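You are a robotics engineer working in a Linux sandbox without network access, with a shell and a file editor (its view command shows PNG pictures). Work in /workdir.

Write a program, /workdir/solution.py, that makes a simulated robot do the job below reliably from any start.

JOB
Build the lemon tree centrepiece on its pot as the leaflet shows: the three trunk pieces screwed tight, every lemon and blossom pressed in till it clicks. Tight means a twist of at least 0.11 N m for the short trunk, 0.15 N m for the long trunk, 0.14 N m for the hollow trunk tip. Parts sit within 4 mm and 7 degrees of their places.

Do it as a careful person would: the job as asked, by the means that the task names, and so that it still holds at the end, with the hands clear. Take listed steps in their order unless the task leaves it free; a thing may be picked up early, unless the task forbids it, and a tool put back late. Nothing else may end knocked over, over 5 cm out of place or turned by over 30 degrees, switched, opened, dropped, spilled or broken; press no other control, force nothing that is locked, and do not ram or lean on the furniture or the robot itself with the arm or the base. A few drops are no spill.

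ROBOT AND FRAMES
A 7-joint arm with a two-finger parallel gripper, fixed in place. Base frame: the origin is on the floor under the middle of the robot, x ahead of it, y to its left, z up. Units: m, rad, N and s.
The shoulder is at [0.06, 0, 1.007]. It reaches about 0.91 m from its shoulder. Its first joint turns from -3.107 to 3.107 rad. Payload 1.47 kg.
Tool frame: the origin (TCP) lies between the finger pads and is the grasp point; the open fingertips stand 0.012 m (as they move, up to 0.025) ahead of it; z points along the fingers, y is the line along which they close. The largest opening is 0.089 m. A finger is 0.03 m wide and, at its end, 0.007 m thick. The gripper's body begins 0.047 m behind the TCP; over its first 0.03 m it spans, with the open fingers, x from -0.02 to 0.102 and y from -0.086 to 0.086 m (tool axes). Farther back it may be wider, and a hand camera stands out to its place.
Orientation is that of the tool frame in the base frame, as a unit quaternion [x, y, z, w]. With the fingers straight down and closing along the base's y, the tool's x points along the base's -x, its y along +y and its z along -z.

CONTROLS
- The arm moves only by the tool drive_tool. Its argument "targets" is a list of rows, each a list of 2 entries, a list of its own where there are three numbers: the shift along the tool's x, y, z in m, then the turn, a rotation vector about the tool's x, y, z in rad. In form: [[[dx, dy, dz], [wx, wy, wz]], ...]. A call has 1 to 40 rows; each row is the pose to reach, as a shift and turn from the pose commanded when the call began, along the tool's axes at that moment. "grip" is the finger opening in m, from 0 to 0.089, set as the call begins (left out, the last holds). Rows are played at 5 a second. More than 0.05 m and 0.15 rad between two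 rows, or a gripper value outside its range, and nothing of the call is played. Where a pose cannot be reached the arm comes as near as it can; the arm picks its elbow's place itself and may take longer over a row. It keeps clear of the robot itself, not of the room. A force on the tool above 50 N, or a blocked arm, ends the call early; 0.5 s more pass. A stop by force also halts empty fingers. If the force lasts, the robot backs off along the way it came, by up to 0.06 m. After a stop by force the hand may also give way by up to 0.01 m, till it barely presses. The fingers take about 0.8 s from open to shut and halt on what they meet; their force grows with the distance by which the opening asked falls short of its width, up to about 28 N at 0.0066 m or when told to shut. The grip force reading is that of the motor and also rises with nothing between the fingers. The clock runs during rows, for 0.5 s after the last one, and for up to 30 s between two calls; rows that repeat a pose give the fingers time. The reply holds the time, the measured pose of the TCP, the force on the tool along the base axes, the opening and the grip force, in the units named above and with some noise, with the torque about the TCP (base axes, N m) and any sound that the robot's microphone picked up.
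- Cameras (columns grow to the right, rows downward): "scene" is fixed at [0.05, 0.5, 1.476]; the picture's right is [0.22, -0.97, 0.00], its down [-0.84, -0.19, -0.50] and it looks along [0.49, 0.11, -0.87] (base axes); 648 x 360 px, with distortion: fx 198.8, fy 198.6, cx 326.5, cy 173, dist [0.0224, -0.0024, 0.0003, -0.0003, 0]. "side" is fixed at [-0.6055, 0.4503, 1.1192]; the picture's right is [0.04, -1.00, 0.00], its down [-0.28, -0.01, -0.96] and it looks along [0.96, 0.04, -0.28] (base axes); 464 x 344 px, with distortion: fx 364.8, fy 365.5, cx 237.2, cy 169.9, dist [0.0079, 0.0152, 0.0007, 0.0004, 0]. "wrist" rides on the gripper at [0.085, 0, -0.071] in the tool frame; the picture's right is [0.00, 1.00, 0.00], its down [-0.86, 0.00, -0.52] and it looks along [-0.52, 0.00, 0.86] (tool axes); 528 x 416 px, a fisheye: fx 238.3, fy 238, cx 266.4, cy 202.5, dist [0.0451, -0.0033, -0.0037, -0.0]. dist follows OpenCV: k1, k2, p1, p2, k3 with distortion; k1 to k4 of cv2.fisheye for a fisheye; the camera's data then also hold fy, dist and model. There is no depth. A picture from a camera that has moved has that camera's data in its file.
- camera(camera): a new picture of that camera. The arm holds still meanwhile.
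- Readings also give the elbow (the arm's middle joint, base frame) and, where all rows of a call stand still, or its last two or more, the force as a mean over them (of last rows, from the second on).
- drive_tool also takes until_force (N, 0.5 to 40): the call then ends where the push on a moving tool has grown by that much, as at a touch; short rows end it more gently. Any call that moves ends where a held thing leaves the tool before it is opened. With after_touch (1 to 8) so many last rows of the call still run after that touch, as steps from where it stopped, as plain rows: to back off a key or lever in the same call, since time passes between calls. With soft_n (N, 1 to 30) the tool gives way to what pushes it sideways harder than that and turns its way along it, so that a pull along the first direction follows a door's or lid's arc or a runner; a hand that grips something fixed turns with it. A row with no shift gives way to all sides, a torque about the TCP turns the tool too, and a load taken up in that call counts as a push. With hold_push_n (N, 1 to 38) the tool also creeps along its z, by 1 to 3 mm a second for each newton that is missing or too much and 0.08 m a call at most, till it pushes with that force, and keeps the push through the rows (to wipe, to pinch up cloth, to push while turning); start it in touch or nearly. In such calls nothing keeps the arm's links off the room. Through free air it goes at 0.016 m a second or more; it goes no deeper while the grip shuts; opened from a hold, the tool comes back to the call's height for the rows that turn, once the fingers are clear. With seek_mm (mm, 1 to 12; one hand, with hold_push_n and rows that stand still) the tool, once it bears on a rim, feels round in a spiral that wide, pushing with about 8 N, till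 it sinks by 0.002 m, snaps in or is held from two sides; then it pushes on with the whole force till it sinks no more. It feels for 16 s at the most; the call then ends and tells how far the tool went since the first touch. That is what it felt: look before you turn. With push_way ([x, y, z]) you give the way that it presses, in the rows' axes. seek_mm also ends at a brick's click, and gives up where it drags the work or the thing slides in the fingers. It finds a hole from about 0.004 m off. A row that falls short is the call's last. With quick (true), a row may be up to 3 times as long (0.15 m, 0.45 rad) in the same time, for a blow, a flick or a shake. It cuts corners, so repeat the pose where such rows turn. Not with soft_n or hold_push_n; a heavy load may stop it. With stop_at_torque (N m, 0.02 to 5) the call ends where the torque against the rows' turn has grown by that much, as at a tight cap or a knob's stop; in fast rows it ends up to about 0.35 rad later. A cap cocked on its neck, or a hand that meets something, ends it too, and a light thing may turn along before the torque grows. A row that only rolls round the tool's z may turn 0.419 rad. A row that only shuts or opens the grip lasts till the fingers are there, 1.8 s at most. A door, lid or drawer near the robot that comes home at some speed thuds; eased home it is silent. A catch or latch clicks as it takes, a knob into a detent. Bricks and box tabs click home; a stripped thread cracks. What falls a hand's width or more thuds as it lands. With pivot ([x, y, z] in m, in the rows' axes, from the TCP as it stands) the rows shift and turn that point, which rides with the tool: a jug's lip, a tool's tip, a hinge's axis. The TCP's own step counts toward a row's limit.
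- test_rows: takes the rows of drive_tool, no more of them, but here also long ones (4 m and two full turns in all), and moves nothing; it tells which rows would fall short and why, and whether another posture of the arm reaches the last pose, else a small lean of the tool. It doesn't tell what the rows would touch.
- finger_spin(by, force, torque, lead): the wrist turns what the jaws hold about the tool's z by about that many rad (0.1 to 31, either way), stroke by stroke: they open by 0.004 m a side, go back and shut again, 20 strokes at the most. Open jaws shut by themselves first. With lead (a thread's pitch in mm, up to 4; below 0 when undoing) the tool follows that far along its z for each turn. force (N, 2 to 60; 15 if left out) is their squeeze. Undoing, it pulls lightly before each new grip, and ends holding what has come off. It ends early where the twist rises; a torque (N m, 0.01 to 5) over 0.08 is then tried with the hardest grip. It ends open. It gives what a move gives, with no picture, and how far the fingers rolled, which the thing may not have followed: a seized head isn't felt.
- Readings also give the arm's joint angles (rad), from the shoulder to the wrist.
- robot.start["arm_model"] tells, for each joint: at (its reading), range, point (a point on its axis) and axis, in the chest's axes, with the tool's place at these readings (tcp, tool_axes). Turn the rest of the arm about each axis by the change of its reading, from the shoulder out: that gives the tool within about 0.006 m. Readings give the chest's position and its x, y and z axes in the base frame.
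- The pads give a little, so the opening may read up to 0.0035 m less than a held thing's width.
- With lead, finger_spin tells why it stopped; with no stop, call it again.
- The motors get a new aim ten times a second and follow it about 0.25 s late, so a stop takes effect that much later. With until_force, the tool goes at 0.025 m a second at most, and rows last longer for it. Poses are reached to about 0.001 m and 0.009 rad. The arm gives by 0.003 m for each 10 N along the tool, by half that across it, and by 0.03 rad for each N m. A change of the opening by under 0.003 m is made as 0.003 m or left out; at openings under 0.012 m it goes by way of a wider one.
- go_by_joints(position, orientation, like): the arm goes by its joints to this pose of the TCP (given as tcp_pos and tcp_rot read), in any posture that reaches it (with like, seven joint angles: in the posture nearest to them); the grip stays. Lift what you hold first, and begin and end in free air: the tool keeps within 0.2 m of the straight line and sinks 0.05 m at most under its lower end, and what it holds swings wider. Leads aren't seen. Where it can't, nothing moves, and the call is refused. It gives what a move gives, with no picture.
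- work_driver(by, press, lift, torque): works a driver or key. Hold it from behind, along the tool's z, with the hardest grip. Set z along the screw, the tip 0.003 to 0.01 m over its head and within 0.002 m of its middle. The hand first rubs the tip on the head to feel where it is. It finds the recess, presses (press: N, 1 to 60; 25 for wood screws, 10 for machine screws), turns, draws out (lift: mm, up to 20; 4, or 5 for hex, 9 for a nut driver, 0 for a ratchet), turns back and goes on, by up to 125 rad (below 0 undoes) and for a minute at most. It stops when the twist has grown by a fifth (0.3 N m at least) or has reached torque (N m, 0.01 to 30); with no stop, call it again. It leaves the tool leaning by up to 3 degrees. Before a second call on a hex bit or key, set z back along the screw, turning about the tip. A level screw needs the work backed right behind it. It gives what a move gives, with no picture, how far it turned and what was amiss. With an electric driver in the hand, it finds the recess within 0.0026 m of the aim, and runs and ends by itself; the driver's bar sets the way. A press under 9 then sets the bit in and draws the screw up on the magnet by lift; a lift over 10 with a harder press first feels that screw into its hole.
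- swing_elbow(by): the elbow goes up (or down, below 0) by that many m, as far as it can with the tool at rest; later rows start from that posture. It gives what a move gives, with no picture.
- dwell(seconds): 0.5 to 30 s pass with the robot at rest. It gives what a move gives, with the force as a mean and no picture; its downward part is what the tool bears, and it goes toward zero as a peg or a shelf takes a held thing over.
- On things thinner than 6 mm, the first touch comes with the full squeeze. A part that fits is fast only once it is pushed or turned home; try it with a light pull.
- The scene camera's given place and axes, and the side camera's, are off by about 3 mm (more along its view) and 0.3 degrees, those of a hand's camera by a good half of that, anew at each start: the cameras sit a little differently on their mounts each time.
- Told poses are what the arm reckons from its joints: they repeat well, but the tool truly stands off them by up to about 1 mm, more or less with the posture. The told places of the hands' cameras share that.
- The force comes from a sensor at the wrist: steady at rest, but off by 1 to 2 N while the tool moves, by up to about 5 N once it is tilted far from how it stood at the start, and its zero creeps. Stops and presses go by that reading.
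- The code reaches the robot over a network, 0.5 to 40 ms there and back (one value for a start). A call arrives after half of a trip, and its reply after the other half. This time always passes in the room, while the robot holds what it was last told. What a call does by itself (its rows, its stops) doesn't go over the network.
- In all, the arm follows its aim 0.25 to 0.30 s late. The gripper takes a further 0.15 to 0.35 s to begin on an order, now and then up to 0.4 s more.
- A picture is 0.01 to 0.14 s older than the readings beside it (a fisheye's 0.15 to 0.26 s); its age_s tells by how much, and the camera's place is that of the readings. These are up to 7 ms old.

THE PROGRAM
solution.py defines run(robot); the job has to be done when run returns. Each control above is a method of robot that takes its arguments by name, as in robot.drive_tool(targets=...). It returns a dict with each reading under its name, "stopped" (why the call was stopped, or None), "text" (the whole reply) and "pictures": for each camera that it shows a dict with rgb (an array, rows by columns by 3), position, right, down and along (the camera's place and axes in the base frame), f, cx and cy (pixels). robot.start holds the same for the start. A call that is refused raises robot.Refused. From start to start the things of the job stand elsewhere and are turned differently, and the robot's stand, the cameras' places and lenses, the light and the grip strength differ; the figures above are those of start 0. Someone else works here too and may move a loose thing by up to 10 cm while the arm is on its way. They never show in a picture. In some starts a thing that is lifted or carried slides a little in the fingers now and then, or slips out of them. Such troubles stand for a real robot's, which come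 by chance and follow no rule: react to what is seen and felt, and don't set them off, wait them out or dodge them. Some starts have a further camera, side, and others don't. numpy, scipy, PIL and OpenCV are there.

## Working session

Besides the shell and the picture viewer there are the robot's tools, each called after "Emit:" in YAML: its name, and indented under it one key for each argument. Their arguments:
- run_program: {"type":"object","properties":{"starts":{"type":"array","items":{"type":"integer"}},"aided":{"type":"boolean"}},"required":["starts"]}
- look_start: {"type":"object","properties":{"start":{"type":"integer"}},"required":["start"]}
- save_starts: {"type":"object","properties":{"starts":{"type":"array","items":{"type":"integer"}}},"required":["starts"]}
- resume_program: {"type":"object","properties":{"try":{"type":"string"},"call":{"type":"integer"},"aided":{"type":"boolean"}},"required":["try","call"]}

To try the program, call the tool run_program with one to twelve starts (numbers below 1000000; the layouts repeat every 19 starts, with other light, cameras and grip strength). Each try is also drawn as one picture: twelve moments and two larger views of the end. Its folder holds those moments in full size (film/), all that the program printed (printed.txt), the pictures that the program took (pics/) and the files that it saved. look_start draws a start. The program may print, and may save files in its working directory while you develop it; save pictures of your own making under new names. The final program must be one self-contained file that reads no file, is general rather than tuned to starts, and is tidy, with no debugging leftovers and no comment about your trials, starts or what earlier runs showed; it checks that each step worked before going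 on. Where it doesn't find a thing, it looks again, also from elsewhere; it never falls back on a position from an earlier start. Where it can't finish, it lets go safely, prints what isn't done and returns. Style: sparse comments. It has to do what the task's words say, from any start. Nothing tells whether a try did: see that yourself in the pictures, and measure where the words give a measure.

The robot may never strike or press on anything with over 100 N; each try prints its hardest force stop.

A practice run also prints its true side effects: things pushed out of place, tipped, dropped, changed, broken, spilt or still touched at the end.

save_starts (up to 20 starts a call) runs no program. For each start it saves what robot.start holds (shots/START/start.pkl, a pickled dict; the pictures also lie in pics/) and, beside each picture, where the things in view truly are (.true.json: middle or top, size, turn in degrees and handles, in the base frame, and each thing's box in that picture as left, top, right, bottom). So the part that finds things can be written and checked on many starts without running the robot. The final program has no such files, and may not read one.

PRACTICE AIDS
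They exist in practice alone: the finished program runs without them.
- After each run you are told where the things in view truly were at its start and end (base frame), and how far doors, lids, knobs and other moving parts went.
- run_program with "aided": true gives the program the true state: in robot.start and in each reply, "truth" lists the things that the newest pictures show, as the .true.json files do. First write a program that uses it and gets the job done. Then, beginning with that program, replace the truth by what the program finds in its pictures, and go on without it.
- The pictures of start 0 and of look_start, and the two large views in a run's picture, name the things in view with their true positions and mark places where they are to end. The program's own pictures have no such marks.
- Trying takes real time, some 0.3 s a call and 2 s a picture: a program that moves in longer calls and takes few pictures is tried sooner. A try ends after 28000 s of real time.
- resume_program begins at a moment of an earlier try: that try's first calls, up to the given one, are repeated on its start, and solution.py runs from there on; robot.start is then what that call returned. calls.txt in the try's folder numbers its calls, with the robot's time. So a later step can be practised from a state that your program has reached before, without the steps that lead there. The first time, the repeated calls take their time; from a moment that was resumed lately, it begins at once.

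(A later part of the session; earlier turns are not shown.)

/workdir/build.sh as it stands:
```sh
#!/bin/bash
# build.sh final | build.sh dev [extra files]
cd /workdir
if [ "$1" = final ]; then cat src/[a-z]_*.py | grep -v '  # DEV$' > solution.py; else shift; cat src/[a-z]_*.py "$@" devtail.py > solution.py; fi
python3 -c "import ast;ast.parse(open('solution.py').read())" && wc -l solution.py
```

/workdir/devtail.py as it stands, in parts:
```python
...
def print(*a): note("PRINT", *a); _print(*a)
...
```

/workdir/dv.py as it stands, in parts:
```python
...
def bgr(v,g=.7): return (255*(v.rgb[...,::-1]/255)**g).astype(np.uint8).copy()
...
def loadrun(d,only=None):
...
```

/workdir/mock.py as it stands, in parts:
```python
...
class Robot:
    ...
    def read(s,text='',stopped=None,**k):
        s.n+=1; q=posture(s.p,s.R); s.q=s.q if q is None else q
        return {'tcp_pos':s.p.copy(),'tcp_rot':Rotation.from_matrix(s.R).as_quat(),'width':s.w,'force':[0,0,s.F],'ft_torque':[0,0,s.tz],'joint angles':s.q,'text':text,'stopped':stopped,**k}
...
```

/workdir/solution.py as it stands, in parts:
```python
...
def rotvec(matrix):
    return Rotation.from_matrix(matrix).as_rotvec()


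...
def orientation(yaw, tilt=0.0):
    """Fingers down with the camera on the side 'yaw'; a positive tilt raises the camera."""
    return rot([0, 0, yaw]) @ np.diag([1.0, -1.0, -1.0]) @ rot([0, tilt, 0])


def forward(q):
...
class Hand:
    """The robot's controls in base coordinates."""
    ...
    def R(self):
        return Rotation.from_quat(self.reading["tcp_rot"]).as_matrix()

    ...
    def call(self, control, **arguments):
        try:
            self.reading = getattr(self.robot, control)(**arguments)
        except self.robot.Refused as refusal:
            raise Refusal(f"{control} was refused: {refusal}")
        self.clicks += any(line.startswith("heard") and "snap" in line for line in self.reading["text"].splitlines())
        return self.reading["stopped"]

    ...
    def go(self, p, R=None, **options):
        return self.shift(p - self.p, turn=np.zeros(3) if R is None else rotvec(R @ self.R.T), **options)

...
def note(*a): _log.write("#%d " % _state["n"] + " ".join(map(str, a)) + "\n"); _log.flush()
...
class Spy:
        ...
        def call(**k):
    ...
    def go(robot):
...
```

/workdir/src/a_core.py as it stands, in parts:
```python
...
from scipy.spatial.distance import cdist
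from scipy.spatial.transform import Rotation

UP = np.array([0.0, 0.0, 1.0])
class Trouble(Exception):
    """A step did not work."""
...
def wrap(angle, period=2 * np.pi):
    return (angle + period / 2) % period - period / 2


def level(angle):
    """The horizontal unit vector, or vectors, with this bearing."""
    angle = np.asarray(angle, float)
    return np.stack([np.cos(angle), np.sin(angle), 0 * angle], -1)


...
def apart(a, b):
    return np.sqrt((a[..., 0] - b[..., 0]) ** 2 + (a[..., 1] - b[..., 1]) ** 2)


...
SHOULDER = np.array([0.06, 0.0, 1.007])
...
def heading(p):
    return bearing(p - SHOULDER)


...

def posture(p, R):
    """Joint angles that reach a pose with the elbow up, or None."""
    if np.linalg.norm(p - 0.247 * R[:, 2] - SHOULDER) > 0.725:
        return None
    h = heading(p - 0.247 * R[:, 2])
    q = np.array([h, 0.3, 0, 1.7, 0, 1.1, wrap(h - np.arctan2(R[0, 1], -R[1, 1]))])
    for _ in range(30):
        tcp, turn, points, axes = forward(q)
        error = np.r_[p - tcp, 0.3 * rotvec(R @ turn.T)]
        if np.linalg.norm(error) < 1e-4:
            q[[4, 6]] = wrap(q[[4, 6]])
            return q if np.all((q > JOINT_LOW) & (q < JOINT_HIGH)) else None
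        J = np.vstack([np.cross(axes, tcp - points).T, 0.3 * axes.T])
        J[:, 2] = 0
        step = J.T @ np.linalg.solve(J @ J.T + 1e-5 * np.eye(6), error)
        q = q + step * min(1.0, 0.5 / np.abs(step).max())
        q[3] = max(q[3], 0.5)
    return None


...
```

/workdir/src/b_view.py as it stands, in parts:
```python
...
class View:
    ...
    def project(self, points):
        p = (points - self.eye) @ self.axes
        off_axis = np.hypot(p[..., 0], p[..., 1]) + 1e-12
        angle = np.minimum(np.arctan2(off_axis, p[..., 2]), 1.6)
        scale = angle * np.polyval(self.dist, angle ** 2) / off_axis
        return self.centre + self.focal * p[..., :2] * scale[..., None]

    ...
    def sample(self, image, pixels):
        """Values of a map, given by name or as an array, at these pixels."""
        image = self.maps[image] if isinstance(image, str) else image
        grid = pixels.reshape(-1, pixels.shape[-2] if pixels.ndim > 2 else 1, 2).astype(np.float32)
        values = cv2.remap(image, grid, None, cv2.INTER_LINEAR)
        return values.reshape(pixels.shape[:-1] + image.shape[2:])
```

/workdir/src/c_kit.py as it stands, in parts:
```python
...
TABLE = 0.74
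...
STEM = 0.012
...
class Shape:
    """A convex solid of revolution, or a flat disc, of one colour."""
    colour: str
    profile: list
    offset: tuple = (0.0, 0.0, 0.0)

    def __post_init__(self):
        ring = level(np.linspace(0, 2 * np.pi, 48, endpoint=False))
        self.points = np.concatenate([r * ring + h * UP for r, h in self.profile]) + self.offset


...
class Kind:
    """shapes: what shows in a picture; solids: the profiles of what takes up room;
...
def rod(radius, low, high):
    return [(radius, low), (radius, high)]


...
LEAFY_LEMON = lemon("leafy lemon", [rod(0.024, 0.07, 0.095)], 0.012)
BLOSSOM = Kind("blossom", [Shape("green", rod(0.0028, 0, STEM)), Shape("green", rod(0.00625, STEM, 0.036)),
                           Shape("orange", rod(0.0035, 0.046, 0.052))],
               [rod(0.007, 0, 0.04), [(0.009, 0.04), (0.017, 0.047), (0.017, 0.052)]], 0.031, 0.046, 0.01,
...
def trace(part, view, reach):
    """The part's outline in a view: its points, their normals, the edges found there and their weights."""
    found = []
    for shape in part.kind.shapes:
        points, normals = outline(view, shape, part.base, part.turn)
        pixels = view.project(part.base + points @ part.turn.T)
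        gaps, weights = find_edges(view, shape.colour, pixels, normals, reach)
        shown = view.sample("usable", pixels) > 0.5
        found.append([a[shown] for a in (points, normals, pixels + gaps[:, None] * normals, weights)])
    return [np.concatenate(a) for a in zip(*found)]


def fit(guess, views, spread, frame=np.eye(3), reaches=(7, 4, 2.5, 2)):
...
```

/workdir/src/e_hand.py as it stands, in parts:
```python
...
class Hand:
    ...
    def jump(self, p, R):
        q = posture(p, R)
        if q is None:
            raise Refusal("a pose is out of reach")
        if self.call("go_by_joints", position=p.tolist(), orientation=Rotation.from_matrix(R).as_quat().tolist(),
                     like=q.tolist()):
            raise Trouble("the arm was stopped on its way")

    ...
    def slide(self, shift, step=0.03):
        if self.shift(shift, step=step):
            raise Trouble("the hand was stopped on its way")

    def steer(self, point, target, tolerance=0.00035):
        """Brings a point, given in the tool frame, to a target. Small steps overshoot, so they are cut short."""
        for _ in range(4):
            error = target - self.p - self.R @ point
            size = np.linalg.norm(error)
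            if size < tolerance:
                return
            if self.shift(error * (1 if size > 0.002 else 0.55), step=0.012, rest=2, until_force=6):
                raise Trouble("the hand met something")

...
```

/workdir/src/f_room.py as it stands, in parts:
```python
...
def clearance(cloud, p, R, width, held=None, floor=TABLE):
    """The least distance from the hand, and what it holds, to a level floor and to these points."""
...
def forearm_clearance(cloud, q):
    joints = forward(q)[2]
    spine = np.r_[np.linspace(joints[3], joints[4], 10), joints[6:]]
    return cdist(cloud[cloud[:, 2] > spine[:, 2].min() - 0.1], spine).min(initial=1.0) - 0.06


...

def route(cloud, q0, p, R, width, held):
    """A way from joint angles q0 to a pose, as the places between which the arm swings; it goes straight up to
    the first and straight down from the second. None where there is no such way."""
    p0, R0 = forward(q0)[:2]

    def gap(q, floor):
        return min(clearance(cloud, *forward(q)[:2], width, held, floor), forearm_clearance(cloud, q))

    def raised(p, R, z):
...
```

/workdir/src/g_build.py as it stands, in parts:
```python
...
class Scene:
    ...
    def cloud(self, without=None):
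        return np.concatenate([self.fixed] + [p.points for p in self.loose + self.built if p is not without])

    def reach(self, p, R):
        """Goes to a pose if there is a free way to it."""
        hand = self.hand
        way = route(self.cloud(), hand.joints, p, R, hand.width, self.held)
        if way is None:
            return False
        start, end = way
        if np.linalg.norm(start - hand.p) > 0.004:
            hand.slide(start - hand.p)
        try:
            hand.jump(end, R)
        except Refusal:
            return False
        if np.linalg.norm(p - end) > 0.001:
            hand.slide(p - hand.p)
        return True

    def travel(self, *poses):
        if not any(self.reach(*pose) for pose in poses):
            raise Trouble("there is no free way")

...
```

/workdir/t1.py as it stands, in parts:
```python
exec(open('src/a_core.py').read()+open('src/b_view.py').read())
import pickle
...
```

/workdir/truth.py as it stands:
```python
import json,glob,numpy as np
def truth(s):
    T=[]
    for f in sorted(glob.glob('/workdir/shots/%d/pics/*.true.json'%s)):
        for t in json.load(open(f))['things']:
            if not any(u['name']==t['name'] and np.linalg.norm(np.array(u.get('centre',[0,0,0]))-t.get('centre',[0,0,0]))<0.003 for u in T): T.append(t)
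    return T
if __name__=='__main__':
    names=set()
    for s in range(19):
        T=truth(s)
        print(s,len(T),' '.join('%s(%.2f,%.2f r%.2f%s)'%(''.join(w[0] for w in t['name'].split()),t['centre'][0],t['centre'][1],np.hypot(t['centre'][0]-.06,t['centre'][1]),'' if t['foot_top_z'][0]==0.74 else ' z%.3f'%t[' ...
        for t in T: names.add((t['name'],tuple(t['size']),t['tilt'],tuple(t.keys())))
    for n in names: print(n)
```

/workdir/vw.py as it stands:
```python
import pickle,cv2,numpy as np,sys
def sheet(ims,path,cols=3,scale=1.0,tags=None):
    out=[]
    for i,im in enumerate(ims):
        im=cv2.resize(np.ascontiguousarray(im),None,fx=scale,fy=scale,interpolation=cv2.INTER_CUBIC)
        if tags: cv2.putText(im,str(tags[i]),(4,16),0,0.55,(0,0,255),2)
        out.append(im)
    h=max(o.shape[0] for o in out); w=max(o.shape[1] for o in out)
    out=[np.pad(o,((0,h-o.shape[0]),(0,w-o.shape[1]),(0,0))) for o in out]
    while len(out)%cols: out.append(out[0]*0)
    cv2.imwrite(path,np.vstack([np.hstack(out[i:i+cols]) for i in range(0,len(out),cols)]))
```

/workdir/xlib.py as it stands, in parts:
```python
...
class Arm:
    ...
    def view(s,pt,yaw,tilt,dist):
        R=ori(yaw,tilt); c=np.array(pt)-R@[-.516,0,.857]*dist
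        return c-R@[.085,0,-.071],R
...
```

View /workdir/v/a.png

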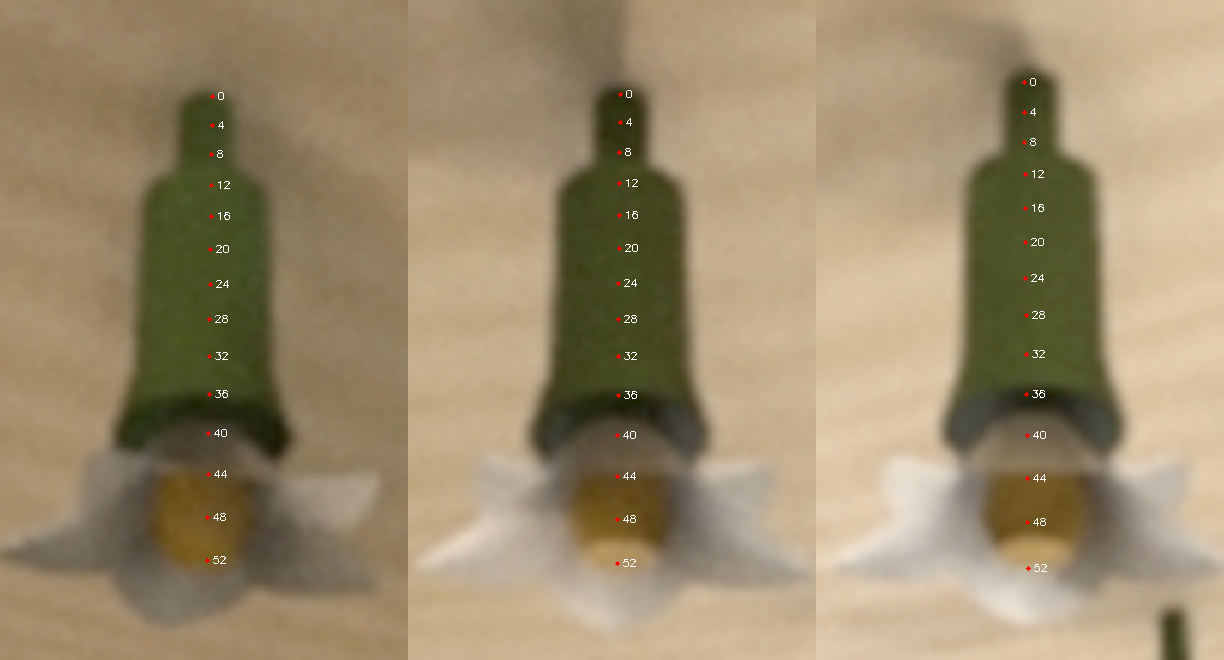

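```bash
cd /workdir && grep -n "go_by" runs/021_start39/calls.txt | tail -8 | cut -c1-400; ls runs/021_start39; grep -n -E "^ *(50[5-9]|51[0-9])" runs/021_start39/calls.txt | cut -c1-330;  grep -n -E "^ *(51[7-9]|52[0-3])" runs/021_start38/calls.txt | cut -c1-330
```

```text
429:429 769.0 s go_by_joints
433:433 778.3 s go_by_joints
436:436 780.8 s go_by_joints
451:451 800.7 s go_by_joints
456:456 804.9 s go_by_joints
490:490 846.8 s go_by_joints
494:494 850.2 s go_by_joints
506:506 868.5 s go_by_joints
calls.txt
film
film.png
log.txt
meta.pkl
pics
printed.txt
solution.py
505:505 863.9 s drive_tool
506:506 868.5 s go_by_joints
507:507 869.5 s drive_tool
508:508 870.8 s dwell
509:509 870.8 s camera
510:510 872.4 s dwell
511:511 874.0 s drive_tool
512:512 875.3 s drive_tool
513:513 877.8 s dwell
514:514 879.4 s drive_tool
515:515 881.1 s dwell
516:516 882.8 s drive_tool
517:517 884.5 s dwell
518:518 886.1 s drive_tool
519:519 887.8 s dwell
517:517 839.7 s drive_tool
518:518 840.8 s drive_tool
519:519 842.4 s dwell
520:520 843.5 s drive_tool
521:521 845.6 s dwell
522:522 848.0 s dwell
523:523 850.2 s dwell
```

```bash
cd /workdir && cat > /tmp/a.py <<'E'
from dv import *
v=loadrun('021_start39',(509,509))[509]; v0=loadrun('021_start39',(504,504))[504]
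print(v.tool, posture(np.r_[.362,.2114,.9865],v0.tool))
for z in (.939,.9866,.999,1.05): print(z,posture(np.r_[v.tcp[:2],z],v.tool))
w=loadrun('021_start38',(516,516))[516]; print(w.tool); q0=posture(np.r_[.570,.4859,1.0709],w.tool); print(q0)
u=loadrun('021_start38',(567,567))[567]; print(u.tool, posture(np.r_[.3574,.4444,1.07],u.tool))
w=loadrun('021_start42',(598,598))[598]; print(w.tool); q0=posture(np.r_[.4038,.1459,1.0086],w.tool); print(q0)
cv2.imwrite('v/a.png',np.hstack([bgr(v0),bgr(v)]))
E
python3 -c "exec(open('/tmp/a.py').read())"; grep -E "plan lemon" runs/021_start39/log.txt runs/021_start42/log.txt | tail -12
```

```text
[[-0.0128 -0.852   0.5235]
 [-0.0234  0.5236  0.8516]
 [-0.9996 -0.0013 -0.0267]] [ 0.609  -0.3588  0.      2.3435  0.0033  1.1504 -0.2946]
0.939 [0.6523 0.0415 0.     2.6612 2.7347 1.1367 0.1678]
0.9866 [ 0.6695 -0.1123  0.      2.6465  2.7156  0.9791  0.2369]
0.999 [ 0.6742 -0.1478  0.      2.6384  2.7084  0.9382  0.256 ]
1.05 [ 0.6951 -0.273   0.      2.5885  2.6683  0.7746  0.3406]
[[-0.2475 -0.9657  0.0784]
 [-0.9229  0.2597  0.2843]
 [-0.2949 -0.002  -0.9555]]
[0.7068 0.7105 0.     0.8129 0.1695 1.3708 2.5269]
[[-0.0357  0.9993  0.0097]
 [ 0.9548  0.037  -0.295 ]
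 [-0.2951 -0.0013 -0.9555]] [ 1.0578  0.4731  0.      1.0875 -0.1594  1.8359 -0.5723]
[[-0.9785 -0.1003 -0.1804]
 [-0.0985  0.995  -0.019 ]
 [ 0.1814 -0.0008 -0.9834]]
[ 0.3713 -0.2014  0.      2.1081  0.0484  1.4112 -2.8826]
runs/021_start39/log.txt:#272 plan lemon [0.2842 0.4707 0.7432] score 1.37 tilt -0.00 entry 0.013
runs/021_start39/log.txt:#327 plan lemon [0.0593 0.4973 0.7393] score 1.32 tilt -0.00 entry 0.013
runs/021_start39/log.txt:#388 plan lemon [0.3779 0.3139 0.7384] score 0.91 tilt -0.00 entry 0.013
runs/021_start39/log.txt:#431 plan lemon [0.4538 0.1905 0.7375] score 1.34 tilt -0.00 entry 0.013
runs/021_start39/log.txt:#488 plan lemon [0.3895 0.2461 0.7607] score -0.32 tilt 1.57 entry 0.013
runs/021_start42/log.txt:#281 plan lemon [0.7445 0.186  0.7404] score 1.12 tilt -0.00 entry 0.013
runs/021_start42/log.txt:#367 plan lemon [0.4499 0.5075 0.7449] score 1.34 tilt -0.00 entry 0.013
runs/021_start42/log.txt:#426 plan lemon [0.5259 0.4342 0.7452] score 1.33 tilt -0.00 entry 0.013
runs/021_start42/log.txt:#487 plan lemon [0.3712 0.4309 0.7406] score 1.30 tilt -0.00 entry 0.013
runs/021_start42/log.txt:#577 plan lemon [0.3571 0.143  0.7616] score -0.32 tilt 1.35 entry 0.013
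```

View /workdir/v/a.png

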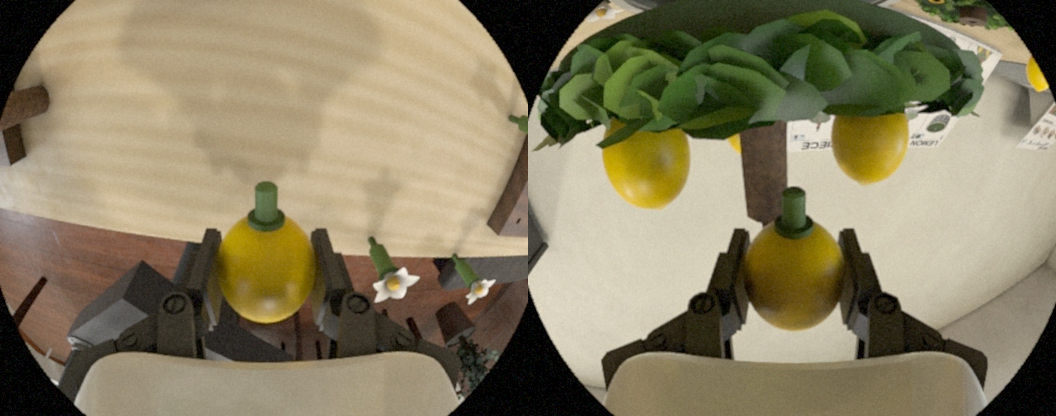

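View /workdir/runs/021_start39/film.png

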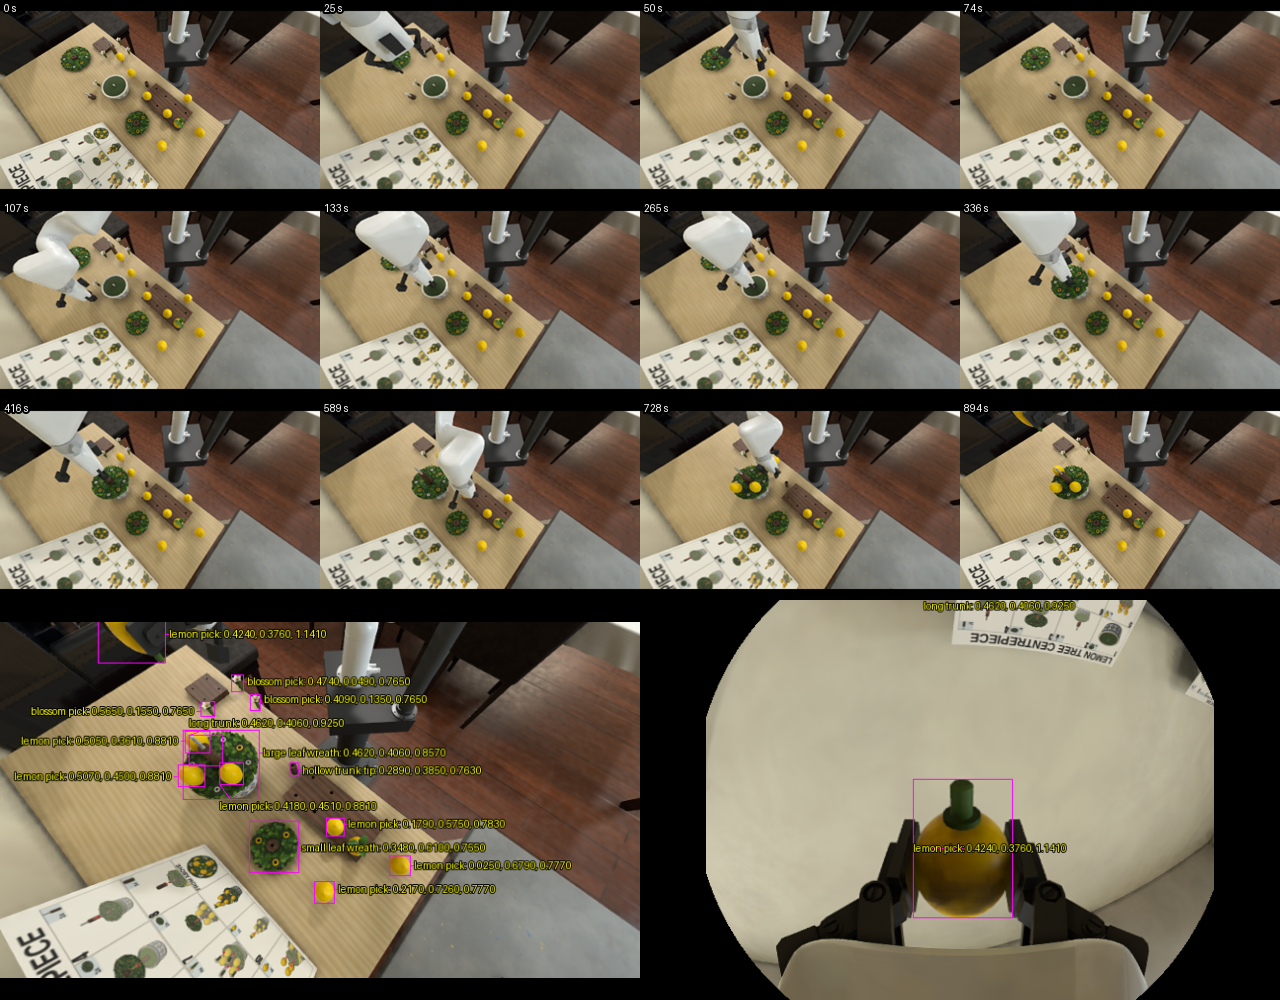

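```bash
cd /workdir && cat > /tmp/x.py <<'E'

def _exp(robot):
    h = Hand(robot)
    note([(j["range"]) for j in robot.start["arm_model"]["joints"]] if "joints" in robot.start["arm_model"] else robot.start["arm_model"])
    ortho = lambda M: Rotation.from_matrix(np.array(M)).as_matrix()
    def J(p, R, like=True):
        p = np.array(p); q = posture(p, R)
        try:
            h.call("go_by_joints", position=p.tolist(), orientation=Rotation.from_matrix(R).as_quat().tolist(), **({"like": q.tolist()} if like else {}))
        except Refusal as e: note("REF", e)
        note("want", q, "got", h.joints, h.reading["elbow"])
    def rows(p, R):
        q0, q1 = posture(h.p, h.R), posture(np.array(p), R); n = int(abs(q1 - q0).max() / .11) + 2
        P = [forward(q)[:2] for q in np.linspace(q0, q1, n + 1)[1:]]
        T = [[((a - h.p) @ h.R).tolist(), rotvec(h.R.T @ b).tolist()] for a, b in P]
        note(n, robot.test_rows(targets=T)["text"][:300])
        try: h.call("drive_tool", targets=T)
        except Refusal as e: note("REF", e)
        note("rows want", q1, "got", h.joints, h.reading["elbow"])
    A = ortho([[-0.2475,-0.9657,0.0784],[-0.9229,0.2597,0.2843],[-0.2949,-0.002,-0.9555]]); B = ortho([[-0.0357,0.9993,0.0097],[0.9548,0.037,-0.295],[-0.2951,-0.0013,-0.9555]])
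    J([.5,.3,1.05], orientation(.5)); J([.612,.5276,.93], A); h.go(np.r_[.570,.4859,1.0709]); note(h.joints)
    J([.3574,.4444,1.0709], B)
    J([.570,.4859,1.0709], A); rows([.3574,.4444,1.0709], B)
    H = ortho([[-0.0128,-0.852,0.5235],[-0.0234,0.5236,0.8516],[-0.9996,-0.0013,-0.0267]])
    V = forward(np.array([0.609,-0.3588,0,2.3435,0.0033,1.1504,-0.2946]))[1]
    J([.362,.2114,.9865], V); J([.4212,.3725,.9866], H); h.go(np.r_[.422,.372,.945]); note(h.joints); h.go(np.r_[.421,.373,.999]); note(h.joints)
    J([.421,.372,.999], H); J([.421,.372,.999], H, False)
    J([.362,.2114,.9865], V); rows([.4212,.3725,.9866], H)
    J([.4038,.1459,1.0086], ortho([[-0.9785,-0.1003,-0.1804],[-0.0985,0.995,-0.019],[0.1814,-0.0008,-0.9834]]))
    for yaw, t in ((np.pi, 1.35), (np.pi + .5, 1.35), (0, -1.35)):
        if posture(np.r_[.551,.119,1.0086], orientation(yaw, t)) is None: note("none", yaw, t); continue
        J([.551,.119,1.0086], orientation(yaw, t))
_run = _exp
E
./build.sh dev && cat /tmp/x.py >> solution.py
```

```text
1508 solution.py
```

Emit:
run_program:
  starts: [39]

```text
start 39: the program ran to its end; ended at 47 s after 17 calls; force stops 0; side effects: none; picture: runs/022_start39/film.png
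truly, at the start (base frame, m): large leaf wreath middle [0.763, 0.161, 0.755], turned -130.0 degrees; small leaf wreath middle [0.348, 0.61, 0.755], turned -172.0 degrees; short trunk middle [0.61, 0.445, 0.779], turned -159.0 degrees; long trunk middle [0.508, 0.117, 0.793], turned -22.0 degrees; hollow trunk tip middle [0.289, 0.385, 0.763], turned -53.0 degrees; lemon pick middle [0.059, 0.497, 0.777], turned -143.0 degrees; lemon pick middle [0.378, 0.314, 0.777], turned 121.0 degrees; lemon pick middle [0.025, 0.679, 0.777], turned 50.0 degrees; lemon pick middle [0.454, 0.191, 0.777], turned -150.0 degrees; lemon pick middle [0.179, 0.575, 0.783], turned -45.0 degrees; lemon pick middle [0.217, 0.726, 0.777], turned -137.0 degrees; lemon pick middle [0.284, 0.47, 0.783], turned -45.0 degrees; blossom pick middle [0.474, 0.049, 0.765], turned 76.0 degrees; blossom pick middle [0.565, 0.155, 0.765], turned 87.0 degrees; blossom pick middle [0.583, 0.37, 0.765], turned -21.0 degrees; blossom pick middle [0.409, 0.135, 0.765], turned 54.0 degrees
truly, at the end (base frame, m): large leaf wreath middle [0.763, 0.161, 0.755], turned -130.0 degrees; small leaf wreath middle [0.348, 0.61, 0.755], turned -172.0 degrees; short trunk middle [0.61, 0.445, 0.779], turned -159.0 degrees; long trunk middle [0.508, 0.117, 0.793], turned -22.0 degrees; hollow trunk tip middle [0.289, 0.385, 0.763], turned -53.0 degrees; lemon pick middle [0.059, 0.497, 0.777], turned -143.0 degrees; lemon pick middle [0.378, 0.314, 0.777], turned 121.0 degrees; lemon pick middle [0.025, 0.679, 0.777], turned 50.0 degrees; lemon pick middle [0.454, 0.191, 0.777], turned -150.0 degrees; lemon pick middle [0.179, 0.575, 0.783], turned -45.0 degrees; lemon pick middle [0.217, 0.726, 0.777], turned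 -137.0 degrees; lemon pick middle [0.284, 0.47, 0.783], turned -45.0 degrees; blossom pick middle [0.474, 0.049, 0.765], turned 76.0 degrees; blossom pick middle [0.565, 0.155, 0.765], turned 87.0 degrees; blossom pick middle [0.583, 0.37, 0.765], turned -21.0 degrees; blossom pick middle [0.409, 0.135, 0.765], turned 54.0 degrees
```

```bash
cd /workdir && cut -c1-420 runs/022_start39/log.txt
```

```text
#0 {'at': [1.18054, -0.41626, -0.00803, 2.05059, -0.00367, 1.50727, -1.96821], 'range': [[-3.05433, 3.05433], [-2.02458, 2.05949], [-3.05433, 3.05433], [-0.05236, 3.15905], [-3.05433, 3.05433], [-1.65806, 3.10669], [-3.05433, 3.05433]], 'point': [[0.06, 0.0, 0.0], [0.06, 0.0, 0.0], [0.0149, -0.1096, 0.268], [0.0336, -0.0653, 0.2892], [0.168, 0.2543, 0.3448], [0.168, 0.2543, 0.3448], [0.1975, 0.3243, 0.2478]], 'axis':
#1   > go_by t3 [ 500.3  299.9 1049.5] F [-0.3  0.1 -0.2] Tz 0.0 w 0.0888  
#1 want [0.5984 0.1853 0.     1.5748 0.     1.3815 0.0984] got [ 0.627  0.188 -0.031  1.571  0.003  1.384  0.093] [0.1469, 0.061, 1.2849]
#2   > go_by t7 [611.9 527.9 929.8] F [-0.5  0.2  0.2] Tz -0.05 w 0.0888  
#2 want [0.7162 1.0402 0.     0.6451 0.1751 1.2097 2.5077] got [ 0.735  1.044 -0.052  0.639  0.222  1.215  2.499] [0.2689, 0.1859, 1.1091]
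#3   > drive t8 [ 570.4  485.3 1071. ] F [-0.6  0.7  0. ] Tz -0.07 w 0.0888  
#3 [ 0.737  0.71  -0.066  0.812  0.216  1.374  2.513]
#4   > go_by t13 [ 357.6  444.3 1070.8] F [ 0.2  0.2 -0.2] Tz 0.02 w 0.0888  
#4 want [ 1.0579  0.4742  0.      1.0832 -0.1596  1.8391 -0.5728] got [ 1.031  0.476  0.042  1.08  -0.176  1.845 -0.562] [0.1511, 0.1568, 1.243]
#5   > go_by t17 [ 569.8  485.6 1070.6] F [-0.4  0.2 -0.1] Tz -0.05 w 0.0888  
#5 want [0.7068 0.7105 0.     0.8129 0.1694 1.3708 2.527 ] got [ 0.707  0.71  -0.003  0.815  0.175  1.372  2.524] [0.2359, 0.1499, 1.195]
#6 30 would fall short: row 28, 29, 30 (row 28: joint 7 at its end (1 is at the shoulder); short by 0.002 m and 2.042 rad; another posture of the arm reaches the last pose)
#7   > drive t24 [ 357.3  445.5 1071. ] F [-0.1  0.2 -0.3] Tz 0.03 w 0.0888  
#7 rows want [ 1.0579  0.4742  0.      1.0832 -0.1596  1.8391 -0.5728] got [ 0.775  0.515  0.459  1.065 -0.354  1.88  -0.457] [0.1759, 0.146, 1.239]
#8   > go_by t26 [361.5 211.  986.8] F [ 0.1 -0.1 -0.1] Tz 0.0 w 0.0888  
#8 want [ 0.609  -0.3587  0.      2.3434  0.0033  1.1504 -0.2946] got [ 0.579 -0.36   0.024  2.344  0.017  1.152 -0.307] [0.0141, -0.0289, 1.3001]
#9   > go_by t30 [421.2 372.9 986.4] F [-0.9  1.  -0.6] Tz -0.31 w 0.0888  
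#9 want [ 0.6718 -0.1132  0.      2.6474  2.7183  0.9785  0.2355] got [ 0.693 -0.112 -0.019  2.646  2.724  0.979  0.23 ] [0.0761, 0.012, 1.3041]
#10   > drive t31 [422.  371.3 944.7] F [-0.5  0.6 -0.5] Tz -0.23 w 0.0888  
#10 [ 0.679  0.021 -0.026  2.663  2.737  1.121  0.175]
#11   > drive t32 [420.5 373.8 999.9] F [-0.9  0.8 -0.3] Tz -0.3 w 0.0888  
#11 [ 0.688 -0.15  -0.005  2.637  2.719  0.932  0.25 ]
#12   > go_by t33 [421.1 372.  999. ] F [-1.   0.3 -0.4] Tz -0.28 w 0.0888  
#12 want [ 0.6757 -0.1503  0.      2.6409  2.7102  0.9378  0.255 ] got [ 0.686 -0.15  -0.009  2.641  2.714  0.937  0.251] [0.067, 0.0049, 1.305]
#13   > go_by t33 [421.3 371.7 998.9] F [-0.6  1.1 -0.6] Tz -0.3 w 0.0888  
#13 want [ 0.6757 -0.1503  0.      2.6409  2.7102  0.9378  0.255 ] got [ 0.684 -0.15  -0.009  2.641  2.714  0.937  0.251] [0.067, 0.0049, 1.305]
#14   > go_by t37 [361.9 211.2 986.5] F [ 0.  -0.1 -0.2] Tz 0.01 w 0.0888  
#14 want [ 0.609  -0.3587  0.      2.3434  0.0033  1.1504 -0.2946] got [ 0.59  -0.361  0.017  2.347  0.01   1.147 -0.302] [0.0138, -0.0301, 1.3002]
#15 26 every row is in reach
#16   > drive t43 [421.3 371.8 985.9] F [-0.7  0.5 -0.6] Tz -0.27 w 0.0888  
#16 rows want [ 0.6718 -0.1132  0.      2.6474  2.7183  0.9785  0.2355] got [ 0.761 -0.113 -0.091  2.646  2.716  0.97   0.227] [0.0772, 0.0102, 1.304]
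#17   > go_by t47 [ 404.4  145.3 1008.8] F [-0.2 -0.4  0.6] Tz -0.03 w 0.0888  
#17 want [ 0.3713 -0.2014  0.      2.1082  0.0484  1.4111 -2.8826] got [ 0.436 -0.201 -0.061  2.108  0.037  1.41  -2.876] [0.0551, -0.0058, 1.305]
#17 none 3.141592653589793 1.35
#17 none 3.641592653589793 1.35
#17 none 0 -1.35
#17 END real 38 s
```

```bash
cd /workdir && grep -n "found" runs/021_start42/log.txt | tail -16 | cut -c1-120; cat > /tmp/a.py <<'E'
from dv import *
V=loadrun('021_start42',(510,598)); ims=[]
for n,v in V.items():
    c=v.project(np.array([.517,.145,.751])); 
    if not (30<c[0]<498 and 30<c[1]<386) or v.sample('usable',c[None])[0]<.5: continue
    x,y=c.astype(int); im=cv2.resize(bgr(v)[y-30:y+30,x-30:x+30],None,fx=4,fy=4,interpolation=cv2.INTER_CUBIC); cv2.putText(im,str(n),(2,12),0,.45,(255,255,0)); ims.append(im)
print([t for t in v.truth if 'tip' in t['name']],len(ims))
V=loadrun('021_start42',(60,135))
for n,v in V.items():
    P=np.array([.497,.16,.763]); c=v.project(P); 
    if np.linalg.norm(v.eye-P)>.3 or not (30<c[0]<498 and 30<c[1]<386) or v.sample('usable',c[None])[0]<.5: continue
    x,y=c.astype(int); im=cv2.resize(bgr(v)[y-30:y+30,x-30:x+30],None,fx=4,fy=4,interpolation=cv2.INTER_CUBIC); cv2.putText(im,str(n),(2,12),0,.45,(255,255,0)); ims.append(im)
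ims=ims[:15]; ims+= [ims[0]*0]*(-len(ims)%5)
cv2.imwrite('v/a.png',np.vstack([np.hstack(ims[i:i+5]) for i in range(0,len(ims),5)]))
E
python3 -c "exec(open('/tmp/a.py').read())"
```

```text
544:#577 found lemon [0.4696 0.6131 0.7407] 0.77 
545:#577 found leafy lemon [0.7242 0.5263 0.7405] 0.72 
546:#577 found lemon [0.3571 0.143  0.7616] 0.65 [0.9979 0.0646 0.0094]
547:#577 found blossom [ 0.5848 -0.0012  0.7399] 0.41 
548:#577 found blossom [ 0.4223 -0.1281  0.7397] 0.39 
549:#577 found blossom [ 0.6601 -0.0728  0.7398] 0.36 
550:#577 found blossom [0.4349 0.0349 0.7399] 0.36 
551:#577 found small wreath [0.6968 0.3052 0.7395] 0.76 
575:#599    REFUSED go_by_joints it found no way there; nothing moved
576:#599    REFUSED go_by_joints it found no way there; nothing moved
577:#599    REFUSED go_by_joints it found no way there; nothing moved
578:#599    REFUSED go_by_joints it found no way there; nothing moved
581:#601    REFUSED go_by_joints it found no way there; nothing moved
582:#601    REFUSED go_by_joints it found no way there; nothing moved
583:#601    REFUSED go_by_joints it found no way there; nothing moved
584:#601    REFUSED go_by_joints it found no way there; nothing moved
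[{'name': 'hollow trunk tip', 'centre': [0.517, 0.145, 0.751], 'size': [0.022, 0.022, 0.046], 'yaw': 52.0, 'tilt': 90, 'foot_top_z': [0.739, 0.763]}] 21
```

View /workdir/v/a.png

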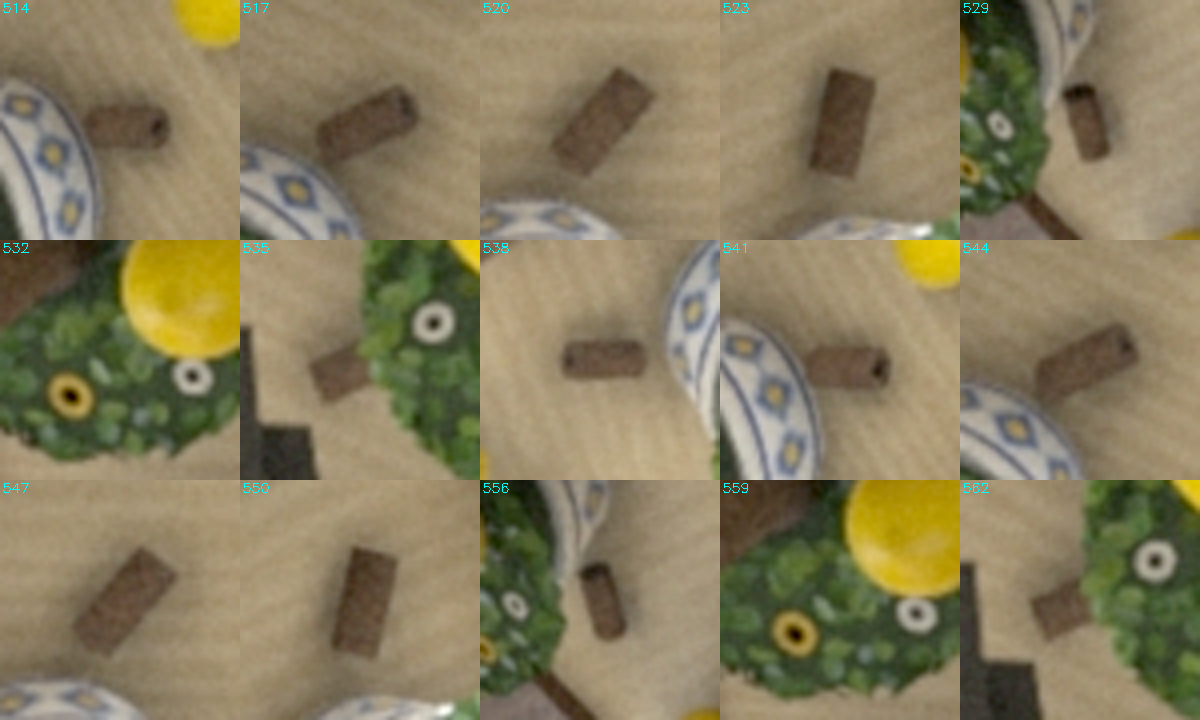

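```bash
cd /workdir
python3 - <<'E'
import re
def sub(f,a,b,n=1):
    s=open(f).read(); assert s.count(a)>=1,(f,a); open(f,'w').write(s.replace(a,b) if n==0 else s.replace(a,b,n))
f='src/a_core.py'
sub(f,'import Rotation\n','import Rotation, Slerp\n')
sub(f,'''def posture(p, R):
    """Joint angles that reach a pose with the elbow up, or None."""''','''def posture(p, R, near=None):
    """Joint angles that reach a pose with the elbow up, or near the given ones; None if there are none."""''')
sub(f,'''wrap(h - np.arctan2(R[0, 1], -R[1, 1]))])
''','''wrap(h - np.arctan2(R[0, 1], -R[1, 1]))]) if near is None else near
''')
f='src/c_kit.py'
sub(f,'''    """A convex solid of revolution, or a flat disc, of one colour."""
    colour: str
    profile: list
    offset: tuple = (0.0, 0.0, 0.0)
''','''    """A convex solid of revolution, or a flat disc, of one colour. cover: a shape that may hide it."""
    colour: str
    profile: list
    offset: tuple = (0.0, 0.0, 0.0)
    cover: "Shape" = None
''')
sub(f,'''BLOSSOM = Kind("blossom", [Shape("green", rod(0.0028, 0, STEM)), Shape("green", rod(0.00625, STEM, 0.036)),
                           Shape("orange", rod(0.0035, 0.046, 0.052))],''','''PETALS = [(0.014, 0.049)]
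BLOSSOM = Kind("blossom", [Shape("green", rod(0.0026, 0, STEM), cover=Shape("green", [(0.0065, STEM)] + PETALS)),
                           Shape("green", rod(0.006, STEM, 0.036), cover=Shape("white", [(0.008, 0.033)] + PETALS)),
                           Shape("orange", rod(0.0036, 0.045, 0.051))],''')
sub(f,'''        shown = view.sample("usable", pixels) > 0.5
''','''        shown = view.sample("usable", pixels) > 0.5
        if shape.cover:
            hull = cv2.convexHull(view.project(part.base + shape.cover.points @ part.turn.T).astype(np.float32))
            shown &= [cv2.pointPolygonTest(hull, pixel, False) < 0 for pixel in pixels.tolist()]
''')
f='src/e_hand.py'
sub(f,'''    def steer(self''','''    def follow(self, poses, step):
        """Moves through these poses, by at most one step a row."""
        places, turns = zip((self.p, self.R), *poses)
        places, turns = np.array(places), Rotation.from_matrix(np.array(turns))
        lengths = np.maximum(np.linalg.norm(np.diff(places, axis=0), axis=1) / step,
                             (turns[1:] * turns[:-1].inv()).magnitude() / 0.13)
        arc = np.r_[0, np.cumsum(lengths + 1e-6)]
        marks = np.linspace(0, arc[-1], int(arc[-1]) + 2)[1:]
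        track = list(zip(np.stack([np.interp(marks, arc, c) for c in places.T], -1), Slerp(arc, turns)(marks).as_matrix()))
        for i in range(0, len(track), 40):
            rows = [[((p - self.p) @ self.R).tolist(), rotvec(self.R.T @ R).tolist()] for p, R in track[i:i + 40]]
            if self.call("drive_tool", targets=rows) or not self.is_at(*track[i:i + 40][-1], 0.012):
                raise Trouble("the hand was stopped on its way")

    def is_at(self, p, R, tolerance):
        return np.linalg.norm(p - self.p) < tolerance and np.linalg.norm(rotvec(R @ self.R.T)) < 8 * tolerance

    def steer(self''')
f='src/f_room.py'
s=open(f).read(); s=s[:s.index('def route(')]+'''def lowest_pass(cloud, p, R, width, held, floor, margin):
    """The least height, not under p, from which upward the hand keeps this margin."""
    near = cloud[apart(cloud, p - 0.08 * R[:, 2]) < 0.16 + 0.15 * np.hypot(*R[:2, 2])]
    z = near[:, 2].max(initial=floor) + 0.14
    while z > p[2]:
        spare = min(clearance(near, np.r_[p[:2], z], R, width, held, floor), 0.04) - margin
        if spare < 0.002:
            break
        z -= spare
    return max(z, p[2])


def within_reach(p, R, near):
    """The pose's place, drawn toward the middle of the arm's range if need be, and the joint angles there."""
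    for share in np.arange(0, 0.25, 0.015):
        place = p + share * np.sign(0.45 - apart(p, SHOULDER)) * level(heading(p))
        q = posture(place, R, near)
        if q is not None:
            return place, q
    return p, None


def route(cloud, start, q0, end, width, held):
    """Poses that lead from over the start to over the end; None where there is no free way."""
    (p0, R0), (p1, R1), q1 = start, end, posture(*end)
    if q1 is None or clearance(cloud, p1, R1, width, held) < 0.001:
        return None
    count = int(max(abs(q1 - q0)[:6].max() / 0.04, abs(q1 - q0)[6] / 0.12)) + 2
    joints = np.linspace(q0, q1, count)
    places, turns = map(np.array, zip(start, *(forward(q)[:2] for q in joints[1:])))
    # A part is carried low. The empty hand passes over the height of any part, wherever that may stand by now.
    places[1:-1, 2] = min(p0[2], p1[2]) if held else np.linspace(p0[2], p1[2], count)[1:-1]
    floor = TABLE + (0.08 if held is None and apart(p0, p1) > 0.12 else 0)
    margins = np.minimum(0.022, 0.008 + 0.004 * np.minimum(np.arange(count), np.arange(count)[::-1]))
    heights = ndimage.maximum_filter1d([lowest_pass(cloud, p, R, width, held, floor, margin)
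                                        for p, R, margin in zip(places, turns, margins)], 3)
    places[:, 2] = np.minimum(np.maximum.accumulate(heights), np.maximum.accumulate(heights[::-1])[::-1])
    poses = []
    for p, R, q in zip(places, turns, joints):
        p, q = within_reach(p, R, q)
        if q is None or min(clearance(cloud, p, R, width, held), forearm_clearance(cloud, q)) < 0.004:
            return None
        poses.append((p, R))
    for (low, R), (high, _) in ((start, poses[0]), (end, poses[-1])):
        gaps = [clearance(cloud, p, R, width, held) for p in np.linspace(low, high, 12)]
        if min(gaps) < min(0.002, gaps[0] - 0.001):
            return None
    return poses
'''
open(f,'w').write(s)
f='src/g_build.py'
s=open(f).read(); a=s.index('        way = route('); b=s.index('    def travel(')
s=s[:a]+'''        poses = route(self.cloud(), (hand.p, hand.R), hand.joints, (p, R), hand.width, self.held)
        if poses is None:
            return False
        step = 0.025 if self.held else 0.045
        if not hand.is_at(*poses[0], 0.004):
            hand.slide(poses[0][0] - hand.p, step)
        if not hand.is_at(*poses[-1], 0.012):
            hand.follow(poses[1:], step)
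        try:
            hand.jump(*poses[-1])
        except Refusal:
            hand.follow(poses[-1:], step)
        if not hand.is_at(p, R, 0.003):
            hand.slide(p - hand.p, min(step, 0.03))
        return True

'''+s[b:]
open(f,'w').write(s)
E
sed -i 's/\(q = np.array(\[h, 0.3, 0, 1.7, 0, 1.1, wrap(h - np.arctan2(R\[0, 1\], -R\[1, 1\]))\])\) if near is None else near/\1 if near is None else near/' src/a_core.py; grep -n "if near is None" src/a_core.py; time python3 mock.py 018_start21 018_start27
```

```text
108:    q = np.array([h, 0.3, 0, 1.7, 0, 1.1, wrap(h - np.arctan2(R[0, 1], -R[1, 1]))]) if near is None else near
018_start21 ok calls 569 looks 134 32s sh1.31/-0.00 la1.38/-0.00 lo1.51/-0.00 le1.30/-0.00 le1.14/-0.00 le1.34/-0.00 le1.25/-0.00 bl0.32/0.30 bl0.32/0.30 bl0.32/0.30 bl0.30/0.30 sm1.37/-0.00 tr1.33/-0.00 le1.38/-0.00 le0.12/0.30 le1.33/-0.00 le1.46/-0.00
018_start27 ok calls 570 looks 134 20s sh1.33/-0.00 la0.82/-0.52 lo1.15/0.15 le1.30/-0.00 le1.33/-0.00 le1.25/-0.00 le1.28/-0.00 bl0.32/0.30 bl0.32/0.30 bl0.32/0.30 bl0.31/0.30 sm1.37/-0.00 tr1.33/-0.00 le1.04/-0.30 le1.02/-0.30 le1.35/-0.00 le1.46/-0.00
real	0m52.526s
user	0m43.958s
sys	0m8.696s
```

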